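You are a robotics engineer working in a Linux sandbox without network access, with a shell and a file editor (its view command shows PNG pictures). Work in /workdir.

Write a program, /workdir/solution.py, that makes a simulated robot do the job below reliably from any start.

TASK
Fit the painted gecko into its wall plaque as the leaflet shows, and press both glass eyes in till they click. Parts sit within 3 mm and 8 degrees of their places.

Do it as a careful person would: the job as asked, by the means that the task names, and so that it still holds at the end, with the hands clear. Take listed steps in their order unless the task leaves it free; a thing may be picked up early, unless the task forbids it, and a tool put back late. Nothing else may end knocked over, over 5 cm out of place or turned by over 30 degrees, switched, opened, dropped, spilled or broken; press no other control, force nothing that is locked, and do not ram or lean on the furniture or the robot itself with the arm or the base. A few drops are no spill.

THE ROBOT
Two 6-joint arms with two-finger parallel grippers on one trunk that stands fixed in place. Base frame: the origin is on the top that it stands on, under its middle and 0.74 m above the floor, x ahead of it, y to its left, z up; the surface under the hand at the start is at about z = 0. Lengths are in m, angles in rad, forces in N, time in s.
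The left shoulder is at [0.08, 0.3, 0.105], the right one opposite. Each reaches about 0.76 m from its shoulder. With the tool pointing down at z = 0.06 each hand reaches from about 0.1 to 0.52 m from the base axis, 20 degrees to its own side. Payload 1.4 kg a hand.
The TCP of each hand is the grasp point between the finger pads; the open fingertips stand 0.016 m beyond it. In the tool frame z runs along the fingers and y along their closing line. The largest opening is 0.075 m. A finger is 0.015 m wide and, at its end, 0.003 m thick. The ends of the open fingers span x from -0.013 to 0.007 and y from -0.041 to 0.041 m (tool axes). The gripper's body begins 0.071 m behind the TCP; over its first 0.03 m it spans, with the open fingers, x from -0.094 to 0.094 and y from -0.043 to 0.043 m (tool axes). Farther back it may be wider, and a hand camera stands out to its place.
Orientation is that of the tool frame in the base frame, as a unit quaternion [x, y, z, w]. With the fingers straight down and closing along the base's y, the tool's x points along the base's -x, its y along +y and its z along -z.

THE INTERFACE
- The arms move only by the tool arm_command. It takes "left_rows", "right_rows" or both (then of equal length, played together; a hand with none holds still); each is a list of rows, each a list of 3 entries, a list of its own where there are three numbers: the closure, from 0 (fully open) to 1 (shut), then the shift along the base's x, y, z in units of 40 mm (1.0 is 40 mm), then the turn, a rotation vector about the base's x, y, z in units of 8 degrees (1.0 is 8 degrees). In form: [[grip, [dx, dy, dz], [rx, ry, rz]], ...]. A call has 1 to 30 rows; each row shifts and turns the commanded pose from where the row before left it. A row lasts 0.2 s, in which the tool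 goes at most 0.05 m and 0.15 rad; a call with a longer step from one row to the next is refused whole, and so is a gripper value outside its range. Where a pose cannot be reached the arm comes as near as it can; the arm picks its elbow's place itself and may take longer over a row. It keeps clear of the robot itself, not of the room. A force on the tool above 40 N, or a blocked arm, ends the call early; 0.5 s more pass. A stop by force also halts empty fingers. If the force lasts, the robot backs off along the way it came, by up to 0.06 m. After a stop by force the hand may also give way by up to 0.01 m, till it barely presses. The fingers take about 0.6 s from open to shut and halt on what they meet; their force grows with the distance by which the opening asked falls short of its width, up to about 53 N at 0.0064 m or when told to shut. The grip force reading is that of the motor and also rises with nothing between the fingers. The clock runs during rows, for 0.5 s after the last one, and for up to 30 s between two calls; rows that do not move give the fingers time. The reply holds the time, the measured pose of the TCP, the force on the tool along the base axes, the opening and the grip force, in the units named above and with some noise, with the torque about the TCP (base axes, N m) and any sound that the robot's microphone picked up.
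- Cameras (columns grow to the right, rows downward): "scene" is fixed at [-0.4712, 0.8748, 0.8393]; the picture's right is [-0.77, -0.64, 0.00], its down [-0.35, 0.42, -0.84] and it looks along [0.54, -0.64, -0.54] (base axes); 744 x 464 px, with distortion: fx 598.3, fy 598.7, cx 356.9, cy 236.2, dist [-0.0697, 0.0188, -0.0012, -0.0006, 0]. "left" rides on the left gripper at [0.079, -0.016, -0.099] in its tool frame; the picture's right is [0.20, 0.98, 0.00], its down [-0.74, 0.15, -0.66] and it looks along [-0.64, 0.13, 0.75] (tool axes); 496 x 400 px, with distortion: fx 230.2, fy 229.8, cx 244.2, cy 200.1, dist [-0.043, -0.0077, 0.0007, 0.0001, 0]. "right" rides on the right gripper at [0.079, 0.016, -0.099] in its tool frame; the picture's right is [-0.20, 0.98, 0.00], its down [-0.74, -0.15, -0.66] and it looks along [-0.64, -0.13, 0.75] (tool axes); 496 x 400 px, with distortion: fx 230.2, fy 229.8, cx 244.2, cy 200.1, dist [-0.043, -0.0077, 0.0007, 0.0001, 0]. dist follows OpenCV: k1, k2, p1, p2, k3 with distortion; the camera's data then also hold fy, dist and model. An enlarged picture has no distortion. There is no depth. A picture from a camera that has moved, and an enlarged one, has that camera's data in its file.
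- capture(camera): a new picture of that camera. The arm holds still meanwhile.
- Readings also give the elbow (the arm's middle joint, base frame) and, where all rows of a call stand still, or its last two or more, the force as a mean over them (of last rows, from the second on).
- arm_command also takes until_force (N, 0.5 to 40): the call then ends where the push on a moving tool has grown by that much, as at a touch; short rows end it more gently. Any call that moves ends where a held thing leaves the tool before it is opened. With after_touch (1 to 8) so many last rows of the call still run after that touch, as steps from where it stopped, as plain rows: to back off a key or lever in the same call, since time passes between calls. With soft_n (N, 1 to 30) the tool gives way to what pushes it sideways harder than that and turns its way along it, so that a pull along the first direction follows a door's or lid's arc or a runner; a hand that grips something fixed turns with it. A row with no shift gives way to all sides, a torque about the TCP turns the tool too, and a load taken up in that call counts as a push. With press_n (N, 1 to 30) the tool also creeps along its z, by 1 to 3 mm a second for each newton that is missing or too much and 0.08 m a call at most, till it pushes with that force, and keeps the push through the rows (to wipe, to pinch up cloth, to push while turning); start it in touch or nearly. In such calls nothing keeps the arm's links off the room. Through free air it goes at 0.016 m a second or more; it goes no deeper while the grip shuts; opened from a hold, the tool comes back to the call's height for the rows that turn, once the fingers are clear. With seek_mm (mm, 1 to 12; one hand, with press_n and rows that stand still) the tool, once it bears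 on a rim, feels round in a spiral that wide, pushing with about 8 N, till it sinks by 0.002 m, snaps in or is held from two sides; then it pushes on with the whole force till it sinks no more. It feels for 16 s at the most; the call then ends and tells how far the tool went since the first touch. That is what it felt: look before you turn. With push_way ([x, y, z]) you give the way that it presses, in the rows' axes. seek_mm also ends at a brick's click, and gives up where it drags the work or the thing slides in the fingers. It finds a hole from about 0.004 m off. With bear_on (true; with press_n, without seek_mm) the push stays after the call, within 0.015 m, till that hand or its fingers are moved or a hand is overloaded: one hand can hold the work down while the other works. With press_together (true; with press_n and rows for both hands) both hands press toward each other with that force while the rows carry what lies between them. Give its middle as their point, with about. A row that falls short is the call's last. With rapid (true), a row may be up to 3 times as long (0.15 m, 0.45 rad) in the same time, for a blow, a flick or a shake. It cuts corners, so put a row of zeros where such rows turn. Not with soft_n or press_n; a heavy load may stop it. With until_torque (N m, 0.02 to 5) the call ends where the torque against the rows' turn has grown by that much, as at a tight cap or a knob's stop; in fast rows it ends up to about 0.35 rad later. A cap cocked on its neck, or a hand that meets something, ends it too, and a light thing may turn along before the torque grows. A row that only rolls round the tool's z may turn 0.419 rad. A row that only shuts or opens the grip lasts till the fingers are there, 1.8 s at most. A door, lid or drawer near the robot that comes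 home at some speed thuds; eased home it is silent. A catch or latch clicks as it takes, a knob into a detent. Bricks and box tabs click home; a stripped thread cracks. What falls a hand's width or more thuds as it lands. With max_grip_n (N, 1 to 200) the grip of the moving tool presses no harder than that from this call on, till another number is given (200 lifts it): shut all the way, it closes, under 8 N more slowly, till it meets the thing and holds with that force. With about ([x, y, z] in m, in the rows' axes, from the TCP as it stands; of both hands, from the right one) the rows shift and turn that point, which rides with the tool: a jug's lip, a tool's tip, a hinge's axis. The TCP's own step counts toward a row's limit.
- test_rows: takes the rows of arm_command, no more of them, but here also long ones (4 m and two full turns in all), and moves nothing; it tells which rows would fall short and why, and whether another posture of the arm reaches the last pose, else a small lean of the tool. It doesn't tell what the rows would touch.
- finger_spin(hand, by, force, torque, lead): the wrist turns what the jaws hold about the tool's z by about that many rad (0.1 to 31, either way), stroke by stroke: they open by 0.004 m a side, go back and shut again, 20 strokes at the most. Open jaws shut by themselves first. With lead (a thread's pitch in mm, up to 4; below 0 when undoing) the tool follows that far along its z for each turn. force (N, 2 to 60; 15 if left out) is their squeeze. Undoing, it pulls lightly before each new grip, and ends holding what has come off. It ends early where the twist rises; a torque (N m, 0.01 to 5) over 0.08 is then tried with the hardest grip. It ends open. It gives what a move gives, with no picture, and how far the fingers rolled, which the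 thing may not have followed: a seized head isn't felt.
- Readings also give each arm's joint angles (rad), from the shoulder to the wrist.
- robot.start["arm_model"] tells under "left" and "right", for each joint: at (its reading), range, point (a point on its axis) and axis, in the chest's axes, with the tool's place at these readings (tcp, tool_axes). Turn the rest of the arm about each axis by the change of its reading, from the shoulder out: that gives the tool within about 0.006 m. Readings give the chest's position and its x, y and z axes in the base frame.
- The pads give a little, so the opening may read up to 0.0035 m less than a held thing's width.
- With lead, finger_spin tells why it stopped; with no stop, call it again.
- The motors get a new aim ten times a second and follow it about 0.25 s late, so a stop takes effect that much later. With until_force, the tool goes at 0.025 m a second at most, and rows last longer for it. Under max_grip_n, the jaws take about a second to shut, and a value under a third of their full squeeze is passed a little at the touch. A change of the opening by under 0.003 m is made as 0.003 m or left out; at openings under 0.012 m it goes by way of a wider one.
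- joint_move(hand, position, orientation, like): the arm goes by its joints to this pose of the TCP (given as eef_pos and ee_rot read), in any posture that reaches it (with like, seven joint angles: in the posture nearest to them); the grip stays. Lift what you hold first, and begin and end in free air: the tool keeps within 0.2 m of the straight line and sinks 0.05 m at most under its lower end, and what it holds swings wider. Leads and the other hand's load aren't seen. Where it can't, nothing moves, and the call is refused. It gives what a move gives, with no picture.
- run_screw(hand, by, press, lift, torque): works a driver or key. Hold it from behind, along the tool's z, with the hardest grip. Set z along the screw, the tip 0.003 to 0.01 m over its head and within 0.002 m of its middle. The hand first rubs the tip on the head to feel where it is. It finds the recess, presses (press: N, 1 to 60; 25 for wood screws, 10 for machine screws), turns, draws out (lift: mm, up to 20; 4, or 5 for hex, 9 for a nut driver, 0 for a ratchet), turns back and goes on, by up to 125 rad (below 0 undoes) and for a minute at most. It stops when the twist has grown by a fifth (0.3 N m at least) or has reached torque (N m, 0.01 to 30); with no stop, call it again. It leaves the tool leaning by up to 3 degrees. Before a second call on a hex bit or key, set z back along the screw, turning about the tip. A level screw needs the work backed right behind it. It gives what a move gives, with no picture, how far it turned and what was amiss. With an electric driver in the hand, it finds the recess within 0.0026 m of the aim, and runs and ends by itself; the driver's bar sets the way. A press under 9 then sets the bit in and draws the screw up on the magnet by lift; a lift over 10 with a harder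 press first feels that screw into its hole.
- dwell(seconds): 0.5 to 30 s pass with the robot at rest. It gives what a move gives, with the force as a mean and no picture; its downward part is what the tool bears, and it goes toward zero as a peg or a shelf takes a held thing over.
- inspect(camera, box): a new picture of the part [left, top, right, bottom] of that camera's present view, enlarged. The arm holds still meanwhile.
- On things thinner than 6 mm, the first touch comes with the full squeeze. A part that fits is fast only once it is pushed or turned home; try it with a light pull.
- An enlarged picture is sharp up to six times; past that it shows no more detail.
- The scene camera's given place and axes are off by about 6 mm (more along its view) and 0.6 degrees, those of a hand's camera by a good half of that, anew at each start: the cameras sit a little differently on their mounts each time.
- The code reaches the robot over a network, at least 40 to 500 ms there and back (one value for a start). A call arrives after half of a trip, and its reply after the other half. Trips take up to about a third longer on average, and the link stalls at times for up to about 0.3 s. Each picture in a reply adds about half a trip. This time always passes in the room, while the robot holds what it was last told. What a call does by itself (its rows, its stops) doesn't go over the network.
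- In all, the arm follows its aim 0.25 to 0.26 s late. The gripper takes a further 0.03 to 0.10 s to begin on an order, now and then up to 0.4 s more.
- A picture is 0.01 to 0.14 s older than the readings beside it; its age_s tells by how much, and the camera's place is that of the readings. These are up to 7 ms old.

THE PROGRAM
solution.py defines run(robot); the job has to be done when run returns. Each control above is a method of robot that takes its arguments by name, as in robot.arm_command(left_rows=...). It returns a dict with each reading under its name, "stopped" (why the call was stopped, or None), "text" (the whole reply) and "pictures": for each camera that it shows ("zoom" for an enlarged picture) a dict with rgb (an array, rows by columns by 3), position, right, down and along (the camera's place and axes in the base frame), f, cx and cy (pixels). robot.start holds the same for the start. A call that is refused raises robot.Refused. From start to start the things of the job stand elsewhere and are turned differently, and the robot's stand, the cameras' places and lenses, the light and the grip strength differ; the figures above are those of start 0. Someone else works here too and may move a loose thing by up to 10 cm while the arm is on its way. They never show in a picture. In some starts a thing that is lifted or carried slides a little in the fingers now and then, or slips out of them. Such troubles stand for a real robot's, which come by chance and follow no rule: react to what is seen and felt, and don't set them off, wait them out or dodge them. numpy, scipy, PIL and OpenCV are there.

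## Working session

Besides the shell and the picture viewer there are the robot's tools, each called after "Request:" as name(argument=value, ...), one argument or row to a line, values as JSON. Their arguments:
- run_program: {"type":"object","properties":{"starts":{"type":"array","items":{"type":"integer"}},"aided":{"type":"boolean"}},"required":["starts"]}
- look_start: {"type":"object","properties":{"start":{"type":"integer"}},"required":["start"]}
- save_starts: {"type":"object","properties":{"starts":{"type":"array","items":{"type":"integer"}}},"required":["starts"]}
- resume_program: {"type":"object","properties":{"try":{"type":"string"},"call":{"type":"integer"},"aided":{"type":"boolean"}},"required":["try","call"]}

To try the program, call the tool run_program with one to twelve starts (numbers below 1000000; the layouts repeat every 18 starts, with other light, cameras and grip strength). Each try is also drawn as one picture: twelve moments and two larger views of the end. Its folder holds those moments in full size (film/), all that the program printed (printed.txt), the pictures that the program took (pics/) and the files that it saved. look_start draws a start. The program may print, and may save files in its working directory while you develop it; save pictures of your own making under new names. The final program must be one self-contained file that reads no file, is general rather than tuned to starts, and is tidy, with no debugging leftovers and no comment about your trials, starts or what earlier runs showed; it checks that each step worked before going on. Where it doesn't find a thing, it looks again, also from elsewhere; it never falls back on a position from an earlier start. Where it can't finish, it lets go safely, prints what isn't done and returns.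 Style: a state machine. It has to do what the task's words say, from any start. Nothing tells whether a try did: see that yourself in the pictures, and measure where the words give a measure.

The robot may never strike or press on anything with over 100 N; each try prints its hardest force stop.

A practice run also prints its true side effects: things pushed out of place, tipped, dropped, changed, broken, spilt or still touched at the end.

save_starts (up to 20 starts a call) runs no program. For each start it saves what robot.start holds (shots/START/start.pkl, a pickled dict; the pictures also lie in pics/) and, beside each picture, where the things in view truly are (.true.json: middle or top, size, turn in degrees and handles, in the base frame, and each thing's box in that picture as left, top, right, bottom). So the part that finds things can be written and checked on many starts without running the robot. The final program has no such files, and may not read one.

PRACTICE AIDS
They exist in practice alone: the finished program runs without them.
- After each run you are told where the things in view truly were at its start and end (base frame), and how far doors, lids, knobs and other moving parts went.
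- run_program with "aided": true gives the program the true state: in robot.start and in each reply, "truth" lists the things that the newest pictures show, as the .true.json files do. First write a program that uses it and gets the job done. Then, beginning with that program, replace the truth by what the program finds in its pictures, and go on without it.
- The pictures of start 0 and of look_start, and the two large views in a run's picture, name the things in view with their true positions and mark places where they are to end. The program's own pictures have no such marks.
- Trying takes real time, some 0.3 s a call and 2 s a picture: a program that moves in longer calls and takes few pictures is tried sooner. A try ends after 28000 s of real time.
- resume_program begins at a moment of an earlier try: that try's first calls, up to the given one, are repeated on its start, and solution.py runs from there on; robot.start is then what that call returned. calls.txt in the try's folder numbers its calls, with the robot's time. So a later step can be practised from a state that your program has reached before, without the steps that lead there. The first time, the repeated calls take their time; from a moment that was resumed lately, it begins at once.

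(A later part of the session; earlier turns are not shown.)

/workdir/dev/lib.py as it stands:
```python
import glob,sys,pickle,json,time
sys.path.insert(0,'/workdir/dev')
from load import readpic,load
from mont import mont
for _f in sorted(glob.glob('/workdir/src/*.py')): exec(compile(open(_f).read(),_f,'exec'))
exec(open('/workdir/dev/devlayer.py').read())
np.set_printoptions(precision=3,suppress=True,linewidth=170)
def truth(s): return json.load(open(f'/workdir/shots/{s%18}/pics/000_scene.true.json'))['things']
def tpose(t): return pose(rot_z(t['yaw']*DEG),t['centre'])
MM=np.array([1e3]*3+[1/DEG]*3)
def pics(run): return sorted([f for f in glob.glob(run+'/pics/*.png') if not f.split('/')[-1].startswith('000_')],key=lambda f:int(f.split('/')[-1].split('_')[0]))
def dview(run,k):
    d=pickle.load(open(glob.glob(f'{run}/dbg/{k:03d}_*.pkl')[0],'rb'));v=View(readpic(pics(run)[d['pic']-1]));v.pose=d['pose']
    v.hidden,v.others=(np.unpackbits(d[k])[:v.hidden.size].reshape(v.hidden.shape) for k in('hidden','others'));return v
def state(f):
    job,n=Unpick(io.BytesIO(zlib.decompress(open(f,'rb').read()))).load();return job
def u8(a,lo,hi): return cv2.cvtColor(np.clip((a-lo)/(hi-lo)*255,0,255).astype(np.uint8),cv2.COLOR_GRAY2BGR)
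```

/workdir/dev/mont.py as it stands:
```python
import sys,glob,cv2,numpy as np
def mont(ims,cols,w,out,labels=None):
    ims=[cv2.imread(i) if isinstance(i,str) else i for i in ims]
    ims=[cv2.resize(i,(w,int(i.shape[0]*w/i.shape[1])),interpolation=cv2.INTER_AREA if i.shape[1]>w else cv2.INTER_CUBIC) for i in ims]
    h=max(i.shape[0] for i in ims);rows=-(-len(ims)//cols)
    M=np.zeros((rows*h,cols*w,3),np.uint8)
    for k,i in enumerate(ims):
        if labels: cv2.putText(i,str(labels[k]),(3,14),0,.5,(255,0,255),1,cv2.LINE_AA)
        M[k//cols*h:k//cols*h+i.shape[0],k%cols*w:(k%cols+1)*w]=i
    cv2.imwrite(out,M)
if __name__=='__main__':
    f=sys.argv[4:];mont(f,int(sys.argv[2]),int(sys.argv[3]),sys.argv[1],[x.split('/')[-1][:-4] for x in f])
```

```bash
cd /workdir; python3 dev/mont.py v/a.png 3 496 runs/012_start1/dbg/11[3456]_*.jpg runs/012_start1/dbg/15[13]_*.jpg; sed -n '/^class Plaque/,$p' src/e_table.py; sed -n '/^class Edges/,$p' src/c_view.py
```

```text
class Plaque:
    """Measured by the rim of its recess and by the dots of the parts that lie in it."""

    def __init__(self, parts):
        self.pose, self.parts = None, parts
        self.rim, self.outward = along_outline(RECESS, 0.0015)

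    def seated(self):
        return [part for part in self.parts if part.seat is not None]

    def darkness(self, view):
        return np.where(view.green > GREEN, 0.5, 1.0).astype(np.float32) * view.red

    def edges(self, view, M):
        hidden = view.hidden | view.others
        for part in self.seated():
            part.hide(view, hidden, M @ part.seat)
        near = ((inv(M)[:2, 3] - self.rim) * self.outward).sum(1) > 0
        groups = [upright_edges(self.rim[side], self.outward[side], HALF, view.red, 20, sigma, hidden)
                  for side, sigma in ((near, 0.3), (~near, 0.7))]
        for part in self.seated():
            points = apply(part.seat, at_height(part.rings, HALF))
            normals = at_height(part.inward, 0) @ part.seat[:3, :3].T
            groups.append(Edges(points, np.cross(UP, normals), normals, view.red, 14, 0.6))
        return groups

    def follow(self, view, M, reach=0.005, spread=(0.005, 0.005, 0.002, 0.004, 0.004, 0.03)):
        """The fit from a guess that may be off by as much as reach, or None."""
        dark = self.darkness(view)
        shown = view.pixels(apply(M, at_height(self.rim, HALF)))
        shown = shown[view.open_at(shown)]
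        if len(shown) < 30:
            return None
        image = np.clip((blur(dark, 1.5) - view.sample(blur(dark, 12), shown).mean()) / 40, -1, 1)
        band = 0.002 + reach / 12
        probes = np.r_[(self.rim + band * self.outward)[::3], (self.rim - band * self.outward)[::3]]
        weights = np.repeat([1.0, -1.0], len(probes) // 2)
        poses = slid_poses(M, reach, reach / 8, np.linspace(-4, 4, 7) * reach)
        start = poses[score_poses(view, image, poses, at_height(probes, HALF), weights).argmax()]
        reaches = np.geomspace(0.001 + reach / 4, 0.0008, 6)
        fit = fit_edges(view, lambda M: self.edges(view, M), start, reaches, M, spread)
        return fit if fit.count > 60 and fit.share > 0.6 else None

    def recognise(self, view):
        """Find the plaque anywhere in the picture."""
        dark, reached = from_above(view, self.darkness(view), 2 * HALF)
        around = blur(dark * reached, 10) / (blur(reached.astype(np.float32), 10) + 1e-6)
        image = np.clip((dark / (around + 1) - 1) / 0.2, -1, 1) * reached
        layers = [(PLAQUE_OUTLINE * 0.92, 0.3), (RECESS, -1)]
        _, guess = find_pattern(image, layers, np.arange(0, 360, 4) * DEG, HALF)
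        return self.follow(view, inv(view.pose) @ guess, 0.02, (0.03,) * 3 + (0.06,) * 3)
class Edges:
    """Points on a thing's edges: across each, along its normal, a channel rises."""

    def __init__(self, points, tangents, normals, channel, contrast, sigma, hidden=None):
        self.points, self.tangents, self.normals = points, tangents, normals
        self.channel, self.contrast, self.sigma, self.hidden = channel, contrast, sigma, hidden

    def measure(self, view, M, reach):
        """Look across each open point; give the points, their directions, the finds and hits."""
        seen = apply(M, self.points)
        here = view.pixels(seen)
        along = unit(view.pixels(apply(M, self.points + 1e-4 * self.tangents)) - here)
        across = np.c_[along[:, 1], -along[:, 0]]
        step = view.pixels(apply(M, self.points + 1e-4 * self.normals)) - here
        across *= np.sign((across * step).sum(1))[:, None]
        keep = (seen[:, 2] > 0.02) & view.open_at(here, self.hidden)
        keep &= view.open_at(here + 2 * across, self.hidden)
        keep &= view.open_at(here - 2 * across, self.hidden)
        if not keep.any():
            return self.points[keep], across[keep], here[keep], np.zeros(0, bool)
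        here, across = here[keep], across[keep]
        span = np.clip(reach * view.focal[0] / seen[keep, 2], 1.5, 40)
        offsets = np.arange(-np.ceil(span.max()) - 3, np.ceil(span.max()) + 3.1, 0.5)
        line = here[:, None] + offsets[:, None] * across[:, None]
        profile = view.sample(self.channel, line)
        rise = ndimage.gaussian_filter1d(profile, 1.6, axis=1, order=1, mode="nearest") * 6
        nearness = np.where(abs(offsets) <= span[:, None], 1 - 0.5 * (offsets / span[:, None]) ** 2, 0)
        peaks = (rise >= np.roll(rise, 1, 1)) & (rise > np.roll(rise, -1, 1))
        merit = rise * nearness * peaks * view.open_at(line, self.hidden)
        best = np.clip(merit.argmax(1), 1, len(offsets) - 2)
        rows = np.arange(len(best))
        before, peak, after = (rise[rows, best + k] for k in (-1, 0, 1))
        fraction = np.clip(0.5 * (after - before) / (2 * peak - before - after + 1e-9), -1, 1)
        found = here + (offsets[best] + 0.5 * fraction)[:, None] * across
        return self.points[keep], across, found, (merit[rows, best] > 0) & (peak > self.contrast)


class Fit:
    """A thing's pose in the camera's frame, its weight, and how well each kind of edge agrees."""

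    def __init__(self, M, information, counts, shares):
        self.M, self.information, self.counts, self.shares = M, information, counts, shares
        self.count = int(sum(counts))
        self.share = np.dot(counts, shares) / max(self.count, 1)


def fit_edges(view, edges_at, M, reaches, prior, spread):
    """Refine the pose M on the edges that edges_at(M) lists, held loosely to a prior pose."""
    stiffness = np.diag(1 / np.asarray(spread, float) ** 2) if np.ndim(spread) == 1 else spread
    for reach in reaches:
        groups = edges_at(M)
        measured = [group.measure(view, M, reach) for group in groups]
        points, across, found, hits = (np.concatenate(column) for column in zip(*measured))
        kinds = np.concatenate([np.full(len(m[0]), i) for i, m in enumerate(measured)])
        sigma = np.array([group.sigma for group in groups])[kinds]
        if hits.sum() < 6:
            return Fit(M, np.zeros((6, 6)), [0] * len(groups), [0] * len(groups))
        for softness in (1.0, 0.6, 0.4, 0.4):
            seen = apply(M, points)
            scale = view.focal[0] / seen[:, 2]
            error = ((view.pixels(seen) - found) * across).sum(1)
            slope = np.c_[across, -(across * seen[:, :2]).sum(1) / seen[:, 2]] * scale[:, None]
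            slope = slope @ M[:3, :3]
            jacobian = np.c_[slope, np.cross(points, slope)]
            cutoff = np.maximum(1.6 * softness * reach * scale, 3 * sigma)
            weight = hits * np.maximum(1 - (error / cutoff) ** 2, 0) ** 2 / sigma ** 2
            information = (jacobian.T * weight) @ jacobian
            pull = (jacobian.T * weight) @ error + stiffness @ untwist(inv(prior) @ M)
            M = M @ twist(-np.linalg.solve(information + stiffness, pull))
    agrees = hits & (abs(error) < np.maximum(0.0005 * scale, 0.8))
    counts = [(kinds == i).sum() for i in range(len(groups))]
    shares = [agrees[kinds == i].sum() / max(count, 1) for i, count in enumerate(counts)]
    return Fit(M, information, counts, shares)


def score_poses(view, image, poses, probes, weights):
    """For many poses in the camera's frame, the weighted sum of an image at a thing's probes."""
    padded = np.pad(np.where(view.hidden > 0, 0, image), 1).astype(np.float32)
    scores = []
    for chunk in np.array_split(poses.astype(np.float32), 1 + len(poses) * len(probes) // 500000):
        seen = probes.astype(np.float32) @ chunk[:, :3, :3].transpose(0, 2, 1) + chunk[:, None, :3, 3]
        index = np.clip(view.pixels(seen) + 1.5, 0, view.size + 1).astype(np.int32)
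        scores.append(padded[index[..., 1], index[..., 0]] @ weights)
    return np.concatenate(scores)


def slid_poses(M, reach, step, turns=(0.0,), axes=None):
    """The pose M shifted over a grid and turned, within its own level or that of given axes."""
    axes = M[:3, :3] if axes is None else axes
    run = np.arange(-round(reach / step), round(reach / step) + 1) * step
    shifts = at_height(np.stack(np.meshgrid(run, run), -1).reshape(-1, 2), 0) @ axes.T
    poses = np.array([pose(rot(axes[:, 2] * turn) @ M[:3, :3], M[:3, 3]) for turn in turns])
    poses = np.repeat(poses[:, None], len(shifts), 1)
    poses[:, :, :3, 3] += shifts
    return poses.reshape(-1, 4, 4)
```

View /workdir/v/a.png

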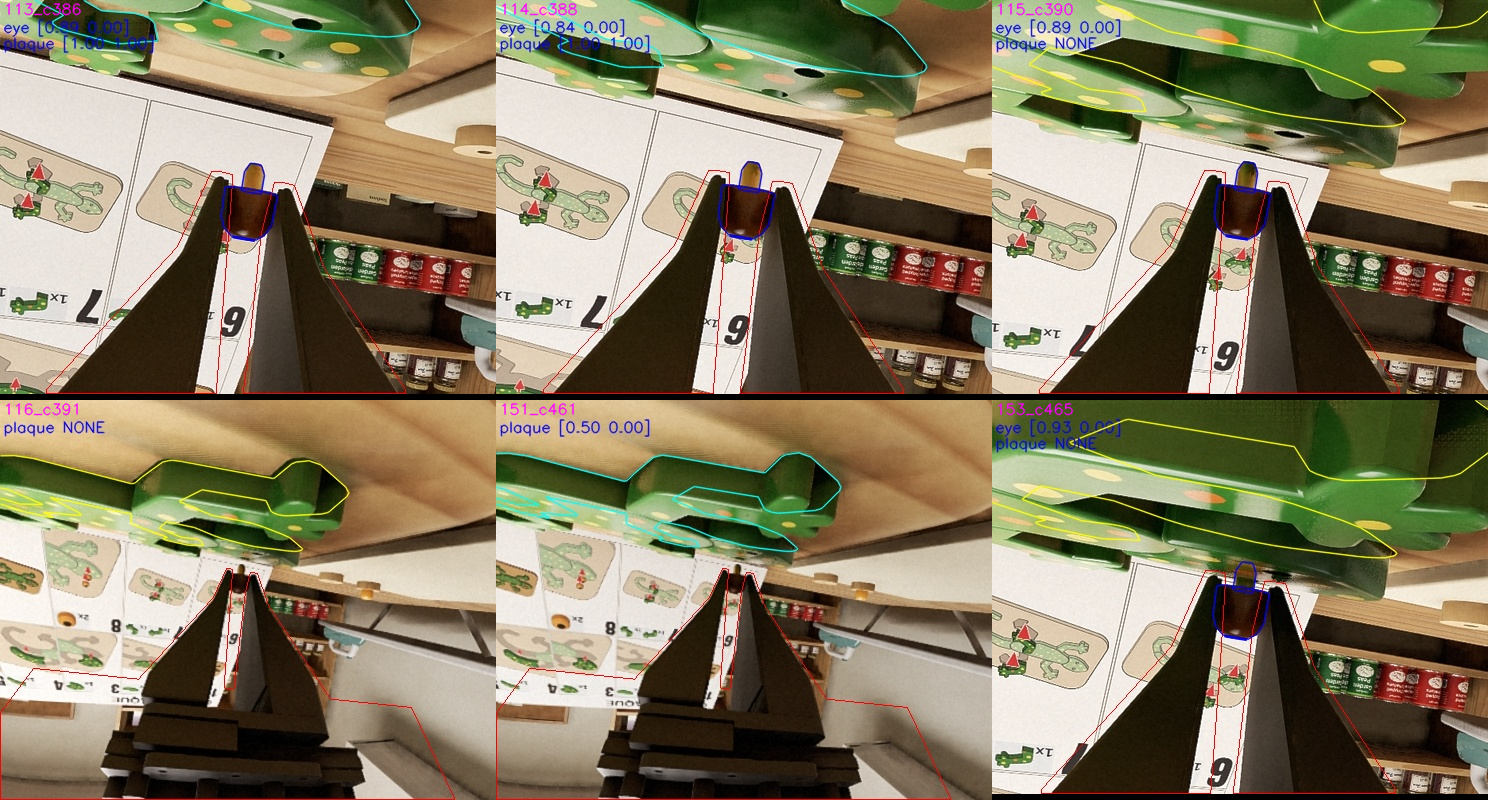

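```bash
cd /workdir; grep -n "known\|furniture" runs/012_start2/log.txt | cut -c1-200; awk '$1>=326 && $1<=480' runs/012_start2/log.txt | cut -c1-170 | grep -v "hold change" | head -150
```

```text
69:69 t71 furniture [0.5280 -0.0260 0.0000] [[345.00 -353.00 88.00] [357.00 238.00 88.00]] plaque [0.3735 -0.0497 0.0080] -93.1347
70:69 t71   known body [0.2645 0.2310 0.0181] 0
71:69 t71   known head [0.4358 -0.3710 0.0177] 0
72:69 t71   known thick tail [0.3169 -0.4385 0.0189] 0
73:69 t71   known curled tail [0.2860 0.3752 0.0088] 0
74:69 t71   known left front leg [0.3835 0.2028 0.0174] 0
75:69 t71   known right front leg [0.5167 -0.3511 0.0083] 0
76:69 t71   known left hind leg [0.3391 -0.3112 0.0181] 0
77:69 t71   known right hind leg [0.5271 0.2940 0.0082] 0
78:69 t71   known eye [0.4579 0.2221 0.0180] 0
79:69 t71   known eye [0.5183 0.4504 0.0058] 88
326 t376 == CHECK right hind leg
327 t376   saw 101 right hind leg [1.00 0.98]  [0.4216 -0.0626 0.0193] yaw -93.3 tilt 0.1 [72 54]
327 t376   saw 101 plaque [1.00 1.00]  [0.3738 -0.0489 0.0088] yaw -93.6 tilt 0.6 [4 3 150]
327 t376 SEAT right hind leg [0.42 -0.15 0.01 -0.51 0.16 0.24]
327 t376 == CHOOSE right hind leg
327 t376 == APPROACH eye
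327 t376 plan eye left stop(0.42,0.40) c3.1 lean12 w12 gap7
328 t376 go left [0.5207 0.4780 0.0617] 3
330 t381   saw 102 eye [0.84 0.65] height 0.0069 [0.5197 0.4499 0.0105] yaw -100.8 tilt 83.1 [62 20 9]
330 t381 plan eye left stop(0.42,0.40) c3.0 lean12 w12 gap7
330 t381 == GRASP eye
332 t383   saw 103 eye [0.82 0.00] height 0.0080 [0.5216 0.4566 0.0154] yaw 81.0 tilt 91.7 [62 0 16]
332 t383 correction [-1.17 1.20 -0.25 37.24 -0.00 -175.22]
333 t385 == CHOOSE eye
333 t385 == APPROACH eye
333 t385 plan eye left final c0.7 lean34 w12 gap7
334 t385 go left [0.5236 0.4609 0.0620] 1
336 t387   saw 104 eye [0.95 0.00] height 0.0082 [0.5194 0.4469 0.0191] yaw -100.5 tilt 92.9 [60 0 21]
336 t387 plan eye left stop(0.42,0.40) c3.1 lean12 w12 gap7
337 t387 go left [0.5248 0.4723 0.0617] 1
339 t389   saw 105 eye [0.76 0.00] height 0.0101 [0.5215 0.4580 0.0115] yaw 78.6 tilt 91.3 [62 0 15]
339 t389 plan eye left final c0.7 lean34 w12 gap7
340 t389 go left [0.5232 0.4638 0.0620] 1
342 t391   saw 106 eye [0.97 0.00] height 0.0126 [0.5194 0.4470 0.0171] yaw -102.6 tilt 92.3 [60 0 20]
342 t391 plan eye left stop(0.42,0.40) c3.1 lean12 w12 gap7
343 t391 go left [0.5253 0.4725 0.0617] 1
345 t393   saw 107 eye [0.80 0.00] height 0.0097 [0.5219 0.4575 0.0103] yaw 73.1 tilt 79.4 [61 0 20]
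345 t393 plan eye left final c0.9 lean34 w12 gap7
346 t393 go left [0.5245 0.4633 0.0620] 1
348 t395   saw 108 eye [1.00 0.00] height 0.0098 [0.5196 0.4470 0.0190] yaw -101.4 tilt 93.8 [60 0 22]
348 t395 plan eye left stop(0.42,0.40) c3.1 lean12 w12 gap7
348 t395 == SEARCH eye
349 t395 go left [0.4697 0.4929 0.0987] 1
352 t399   saw 109 eye [0.94 0.94] height 0.0081 [0.5175 0.4488 0.0096] yaw -96.1 tilt 85.0 [62 18 15]
352 t399 == CHOOSE eye
352 t399 == APPROACH eye
352 t399 plan eye left stop(0.42,0.40) c3.1 lean12 w12 gap7
353 t399 go left [0.5245 0.4741 0.0617] 1
355 t403   saw 110 eye [0.79 0.00] height 0.0084 [0.5219 0.4559 0.0118] yaw 78.5 tilt 88.6 [62 0 16]
355 t403 plan eye left final c0.7 lean34 w12 gap7
356 t403 go left [0.5240 0.4613 0.0620] 1
358 t405   saw 111 eye [1.00 0.00] height 0.0086 [0.5195 0.4468 0.0201] yaw -101.8 tilt 93.8 [60 0 22]
358 t405 plan eye left stop(0.42,0.40) c3.1 lean12 w12 gap7
359 t405 go left [0.5253 0.4720 0.0617] 1
361 t407   saw 112 eye [0.73 0.00] height 0.0084 [0.5216 0.4573 0.0109] yaw 77.0 tilt 89.7 [62 0 16]
361 t407 plan eye left final c0.7 lean34 w12 gap7
362 t407 go left [0.5234 0.4634 0.0620] 1
364 t409   saw 113 eye [1.00 0.00] height 0.0117 [0.5195 0.4469 0.0181] yaw -100.9 tilt 93.1 [60 0 21]
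364 t409 plan eye left stop(0.42,0.40) c3.1 lean12 w12 gap7
365 t409 go left [0.5249 0.4723 0.0617] 1
367 t411   saw 114 eye [0.74 0.00] height 0.0099 [0.5216 0.4571 0.0100] yaw 78.0 tilt 86.8 [62 0 16]
367 t411 plan eye left final c0.7 lean34 w12 gap7
367 t411 == SEARCH eye
368 t411 go left [0.4853 0.5146 0.0987] 1
371 t414   saw 115 eye [0.94 0.95] height 0.0083 [0.5176 0.4513 0.0114] yaw -95.8 tilt 86.0 [62 20 9]
371 t414 == CHOOSE eye
371 t414 == APPROACH eye
371 t414 plan eye left stop(0.42,0.40) c3.1 lean12 w12 gap7
372 t414 go left [0.5251 0.4739 0.0617] 1
374 t418   saw 116 eye [0.85 0.65] height 0.0081 [0.5205 0.4475 0.0100] yaw -99.8 tilt 83.3 [62 20 9]
374 t418 plan eye left stop(0.42,0.40) c3.0 lean12 w12 gap7
374 t418 == GRASP eye
376 t420   saw 117 eye [0.87 0.00] height 0.0085 [0.5255 0.4497 0.0113] yaw -12.6 tilt 87.0 [60 0 20]
376 t420 correction [-0.22 1.37 -0.05 18.36 0.00 -86.39]
377 t422 == CHOOSE eye
377 t422 == APPROACH eye
377 t422 plan eye left final c1.6 lean-43 w12 gap7
378 t422 go left [0.4958 0.4533 0.0624] 1
380 t425   saw 118 eye [1.00 0.00] height 0.0078 [0.5148 0.4472 0.0097] yaw -101.2 tilt 87.6 [59 0 23]
380 t425 plan eye left stop(0.42,0.40) c3.1 lean12 w12 gap7
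381 t425 go left [0.5275 0.4739 0.0617] 1
383 t430   saw 119 eye [0.77 0.00] height 0.0083 [0.5219 0.4563 0.0123] yaw 79.8 tilt 93.6 [62 0 13]
383 t430 plan eye left final c0.7 lean34 w12 gap7
384 t430 go left [0.5235 0.4617 0.0620] 1
386 t432   saw 120 eye [1.00 0.00] height 0.0087 [0.5195 0.4469 0.0176] yaw -101.2 tilt 92.1 [60 0 20]
386 t432 plan eye left stop(0.42,0.40) c3.1 lean12 w12 gap7
387 t432 go left [0.5250 0.4724 0.0617] 1
389 t434   saw 121 eye [0.76 0.00] height 0.0084 [0.5216 0.4583 0.0128] yaw 75.3 tilt 92.0 [62 0 15]
389 t434 plan eye left final c0.7 lean34 w12 gap7
390 t434 go left [0.5235 0.4635 0.0620] 1
392 t436   saw 122 eye [1.00 0.00] height 0.0114 [0.5195 0.4469 0.0185] yaw -101.3 tilt 93.6 [60 0 21]
392 t436 plan eye left stop(0.42,0.40) c3.1 lean12 w12 gap7
392 t436 == SEARCH eye
393 t436 go left [0.4695 0.4929 0.0987] 1
396 t440   MISS 123  NONE no eye [0.723 0.364 0.015]
397 t440   saw 124 eye [0.94 0.94] height 0.0077 [0.5178 0.4483 0.0088] yaw -99.9 tilt 85.0 [62 18 16]
397 t440 == CHOOSE eye
397 t440 == APPROACH eye
397 t440 plan eye left stop(0.42,0.40) c3.1 lean12 w12 gap7
398 t440 go left [0.5238 0.4740 0.0617] 1
400 t444   saw 125 eye [0.79 0.00] height 0.0079 [0.5221 0.4563 0.0120] yaw 80.6 tilt 87.1 [62 0 13]
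400 t444 plan eye left final c0.7 lean34 w12 gap7
401 t444 go left [0.5242 0.4616 0.0620] 1
403 t446   saw 126 eye [1.00 0.00] height 0.0079 [0.5200 0.4466 0.0176] yaw -102.0 tilt 91.8 [60 0 21]
403 t446 plan eye left stop(0.42,0.40) c3.1 lean12 w12 gap7
404 t446 go left [0.5258 0.4721 0.0617] 1
406 t448   saw 127 eye [0.77 0.00] height 0.0077 [0.5216 0.4586 0.0126] yaw 80.6 tilt 90.7 [62 0 16]
406 t448 plan eye left final c0.7 lean34 w12 gap7
407 t448 go left [0.5234 0.4639 0.0620] 1
409 t450   saw 128 eye [0.98 0.00] height 0.0117 [0.5194 0.4475 0.0201] yaw -100.9 tilt 94.6 [60 0 21]
409 t450 plan eye left stop(0.42,0.40) c3.1 lean12 w12 gap7
410 t450 go left [0.5249 0.4724 0.0617] 1
412 t452   saw 129 eye [0.77 0.00] height 0.0103 [0.5214 0.4575 0.0113] yaw 76.2 tilt 89.0 [62 0 16]
412 t452 plan eye left final c0.7 lean34 w12 gap7
412 t452 == SEARCH eye
413 t452 go left [0.4851 0.5145 0.0987] 1
416 t455   saw 130 eye [0.89 0.90] height 0.0087 [0.5173 0.4511 0.0115] yaw -97.4 tilt 85.8 [62 20 8]
416 t455 == CHOOSE eye
416 t455 == APPROACH eye
416 t455 plan eye left stop(0.42,0.40) c3.1 lean12 w12 gap7
417 t455 go left [0.5251 0.4736 0.0617] 1
419 t458   saw 131 eye [0.87 0.65] height 0.0086 [0.5205 0.4478 0.0112] yaw -100.9 tilt 83.3 [62 20 8]
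419 t458 plan eye left stop(0.42,0.40) c3.0 lean12 w12 gap7
419 t458 == GRASP eye
421 t460   saw 132 eye [0.87 0.00] height 0.0085 [0.5261 0.4500 0.0124] yaw -10.9 tilt 86.8 [61 0 20]
421 t460 correction [-0.10 1.95 -0.02 18.72 0.00 -88.05]
422 t462 == CHOOSE eye
422 t462 == APPROACH eye
422 t462 plan eye left final c1.6 lean-43 w12 gap7
423 t462 go left [0.4963 0.4523 0.0624] 1
425 t466   saw 133 eye [1.00 0.00] height 0.0078 [0.5132 0.4471 0.0106] yaw -102.8 tilt 90.5 [61 0 22]
425 t466 plan eye left stop(0.42,0.40) c3.2 lean12 w12 gap7
426 t466 go left [0.5280 0.4739 0.0617] 1
428 t470   saw 134 eye [0.85 0.65] height 0.0080 [0.5207 0.4480 0.0106] yaw -101.3 tilt 82.7 [62 20 8]
428 t470 plan eye left stop(0.42,0.40) c3.0 lean12 w12 gap7
428 t470 == GRASP eye
430 t472   saw 135 eye [0.85 0.65] height 0.0081 [0.5203 0.4483 0.0132] yaw -99.4 tilt 81.9 [62 20 10]
430 t472 correction [-0.39 -0.03 -0.08 0.29 0.00 -1.37]
434 t478 ground [0.39 0.46 1.57] [1.20 0.00 3.20]
434 t478 at pick [0.39 0.46 -1.00] [0.29 0.32 1.08 -0.52 0.72 0.10]
435 t479 width 0.0112 0.0120
437 t481   saw 136 eye [1.00 1.00]  [0.5191 0.4462 0.0373] yaw -97.4 tilt 82.9 [17 20 10]
437 t481 == CARRY eye
437 t481 onward left stop(0.42,0.40) c2.7 lean0 w12 gap0
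438 t481 go left [0.4185 0.4026 0.0464] 1
439 t483 == SET_DOWN eye
440 t483   saw 137 eye [1.00 1.00]  [0.4220 0.4015 0.0389] yaw -60.1 tilt 87.6 [16 20 10]
443 t487 == RELEASE eye
447 t492 == CHECK eye
448 t492   saw 138 eye [0.84 0.00] height 0.0129 [0.4136 0.4061 0.0132] yaw 115.6 tilt 93.1 [62 0 16]
448 t492 == CHOOSE eye
448 t492 == APPROACH eye
448 t492 plan eye left final c0.9 lean34 w12 gap7
449 t492 go left [0.4119 0.4114 0.0620] 1
451 t494   saw 139 eye [1.00 0.00] height 0.0146 [0.4171 0.3978 0.0136] yaw -62.2 tilt 89.5 [60 0 20]
451 t494 plan eye left final c0.5 lean40 w12 gap7
452 t494 go left [0.4199 0.3926 0.0717] 3
454 t502   saw 140 eye [1.00 0.00] height 0.0106 [0.4192 0.3955 0.0115] yaw -59.6 tilt 85.9 [59 0 23]
454 t502 plan eye left final c0.4 lean37 w12 gap7
454 t502 == GRASP eye
```

```bash
cd /workdir; cat > /tmp/crop.py <<'EOF'
import sys,glob,cv2,numpy as np
run=sys.argv[1];ims=[]
for k in sys.argv[2:]:
    f=glob.glob(f'{run}/dbg/{int(k):03d}_*.jpg')[0];im=cv2.imread(f)
    h,w=im.shape[:2];c=im[h//2-110:h//2+110,w//2-110:w//2+110];c=cv2.resize(c,None,fx=1.6,fy=1.6,interpolation=cv2.INTER_CUBIC)
    cv2.putText(c,k,(3,20),0,.6,(255,0,255),2);ims.append(c)
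while len(ims)%4: ims.append(ims[0]*0)
cv2.imwrite('/workdir/v/a.png',np.vstack([np.hstack(ims[i:i+4]) for i in range(0,len(ims),4)]))
EOF
cp /tmp/crop.py dev/crop.py; python3 dev/crop.py runs/012_start2 102 103 105 104 117 135 138 109
```

```text
(no output)
```

View /workdir/v/a.png

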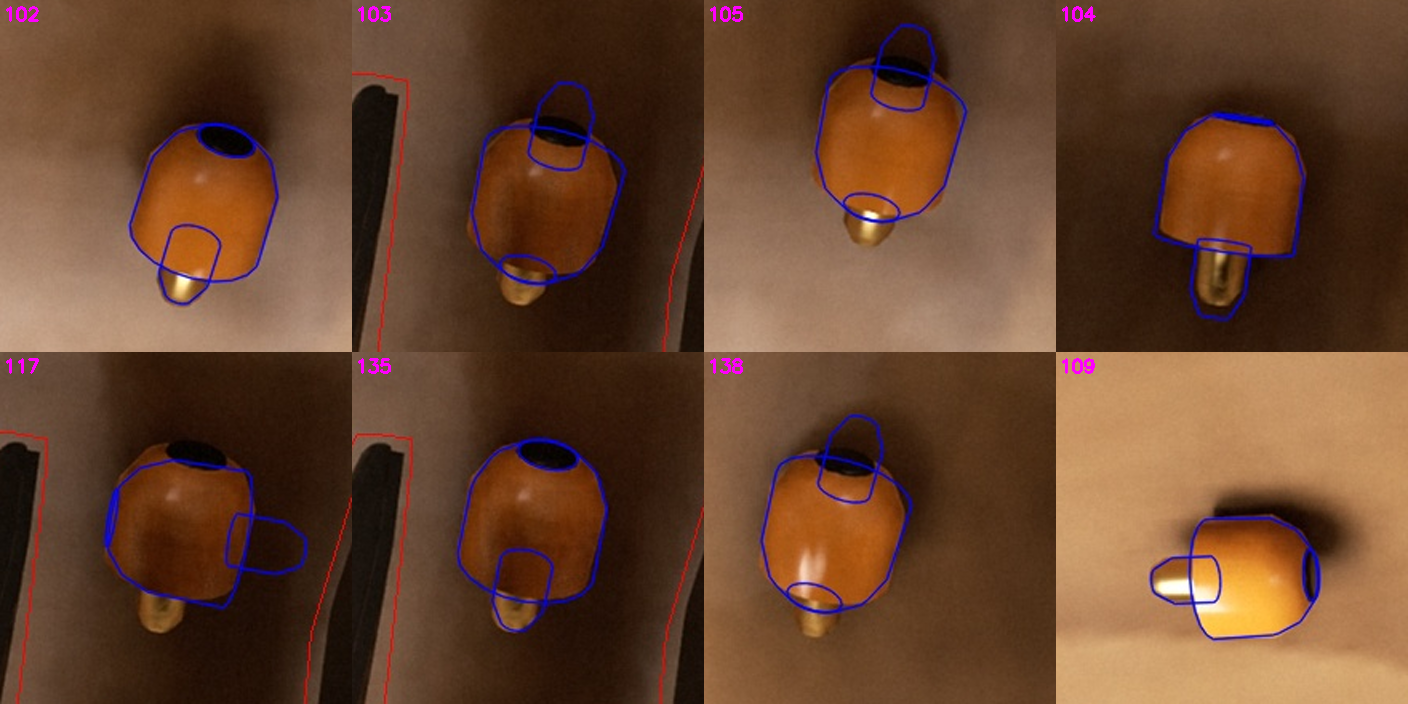

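```bash
cd /workdir; sed -n '/^class View/,/^class Edges/p' src/c_view.py; cat dev/t_eye.py
```

```text
class View:
    """One picture with its lens and the camera's pose in the base frame."""

    def __init__(self, picture):
        self.rgb = picture["rgb"].astype(np.float32)
        self.size = np.array(self.rgb.shape[1::-1])
        self.focal = np.array([picture["f"], picture.get("fy", picture["f"])])
        self.centre = np.array([picture["cx"], picture["cy"]])
        self.dist = np.array(picture.get("dist", np.zeros(5)), float)
        u, _, v = np.linalg.svd(np.c_[picture["right"], picture["down"], picture["along"]])
        self.pose = pose(u @ v, picture["position"])
        self.hidden = np.zeros(self.rgb.shape[:2], np.uint8)  # where the robot or the leaflet is
        self.others = np.zeros_like(self.hidden)  # where the things are that are not looked for
        red, green, blue = np.moveaxis(blur(self.rgb, 0.6), 2, 0)
        self.red = red
        self.leaf, self.warm = green - red, red - blue
        self.green = (green - np.maximum(red, blue)) / (red + green + blue + 40)
        self.amber = (red - blue) / (red + blue + 30)

    def pixels(self, points):
        """Where points in the camera's frame show."""
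        depth = np.maximum(points[..., 2], 1e-3)
        x, y = points[..., 0] / depth, points[..., 1] / depth
        if self.dist.any():
            k1, k2, p1, p2, k3 = self.dist
            r = np.minimum(x * x + y * y, 3.0)
            x, y = (x * k + 2 * p1 * x * y + p2 * (r + 2 * x * x),
                    y * k + 2 * p2 * x * y + p1 * (r + 2 * y * y))
        return np.clip(np.stack([x, y], -1) * self.focal + self.centre, -9000, 9000)

    def shows(self, points):
        """Where points in the base frame show."""
        return self.pixels(apply(inv(self.pose), points))

    def rays(self, pixels):
        """Unit directions in the camera's frame through pixels."""
        pixels = np.asarray(pixels, float)
        ideal = (pixels.reshape(-1, 1, 2) - self.centre) / self.focal
        ideal = cv2.undistortPoints(ideal, np.eye(3), self.dist)[:, 0]
        return unit(at_height(ideal, 1.0)).reshape(pixels.shape[:-1] + (3,))

    def on_level(self, pixels, z):
        """The points at a height in the base frame that pixels show."""
        rays = self.rays(pixels) @ self.pose[:3, :3].T
        run = (z - self.pose[2, 3]) / np.minimum(rays[..., 2], -1e-3)
        return self.pose[:3, 3] + rays * run[..., None]

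    @staticmethod
    def sample(image, pixels):
        flat = pixels.reshape(-1, 2)
        values = ndimage.map_coordinates(image, flat.T[::-1], order=1, mode="nearest")
        return values.reshape(pixels.shape[:-1])

    def open_at(self, pixels, hidden=None, border=2):
        """Which pixels lie in the picture with nothing known in front of them."""
        hidden = self.hidden if hidden is None else hidden
        inside = ((pixels >= border) & (pixels <= self.size - 1 - border)).all(-1)
        index = np.clip(np.rint(pixels).astype(int), 0, self.size - 1)
        return inside & (hidden[index[..., 1], index[..., 0]] == 0)

    def fill_hull(self, mask, points):
        points = points[points[:, 2] > 0.01]
        if len(points) < 3:
            return
        hull = cv2.convexHull(self.pixels(points).astype(np.float32))
        cv2.fillConvexPoly(mask, np.rint(hull).astype(np.int32), 1)

    def fill_prism(self, mask, M, outline, bottom, top):
        """Draw an upright prism that has the pose M in the camera's frame."""
        if M[2, 3] < 0.5 * norm(M[:3, 3]):
            return
        low, high = (np.rint(self.pixels(apply(M, at_height(outline, z)))).astype(np.int32)
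                     for z in (bottom, top))
        cv2.fillPoly(mask, [high], 1)
        for wall in np.stack([low, np.roll(low, -1, 0), np.roll(high, -1, 0), high], 1):
            cv2.fillConvexPoly(mask, wall, 1)


class Edges:
from lib import *
ims=[];eye=Eye()
def draweye(v,M,im,k=1,o=(0,0)):
    for P,col in((GLASS,(255,0,255)),(PEG,(255,128,0)),(PUPIL,(0,255,0))):
        H=cv2.convexHull(((v.pixels(apply(M,P))-o+.5)*k-.5).astype(np.float32));cv2.polylines(im,[np.rint(H*8).astype(np.int32)],True,col,1,cv2.LINE_AA,3)
if __name__=='__main__':
  for r,s in(('005_start4',4),('005_start12',12),('004_start2',2),('004_start13',13)):
    log,es=load('runs/'+r);tr=[t for t in truth(s) if 'eye' in t['name']]
    for e in es:
        t=e['tag'];n=t if isinstance(t,str) else (t[1] if t else '')
        if 'eye' not in n: continue
        v=View(readpic(e['file']));t=min(tr,key=lambda t:norm(v.shows(np.array(t['centre']))-(v.size/2 if e['name']=='inspect' else [248,80])))
        t0=time.time();f=eye.recognise(v,np.array(t['centre']));dt=time.time()-t0
        P=v.pose@f.M if f else pose(position=t['centre']);c=v.shows(apply(P,EYE_MIDDLE*.6));rad=v.focal[0]*.013/apply(inv(v.pose),P[:3,3])[2];k=100/rad
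        im=cv2.warpAffine(cv2.imread(e['file']),np.array([[k,0,-k*(c[0]-rad-.5)-.5],[0,k,-k*(c[1]-rad-.5)-.5]]),(200,200),flags=cv2.INTER_CUBIC)
        if f:
            draweye(v,f.M,im,k,c-rad);print(e['file'][5:],f.counts and np.array(f.counts),np.round(f.shares,2),np.round((apply(P,[0,0,.0025])-t['centre'])*1e3),'tilt %.0f/%d yaw %.0f/%d'%(tilt_of(P)/DEG,t['tilt'],np.arctan2(P[1,2],P[0,2])/DEG,t['yaw']),'%.2f'%dt)
        else: print(e['file'],'none')
        ims.append(im)
  while len(ims)%9: ims.append(ims[0]*0)
  cv2.imwrite('v/f.png',np.vstack([np.hstack(ims[i:i+9]) for i in range(0,len(ims),9)]))
```

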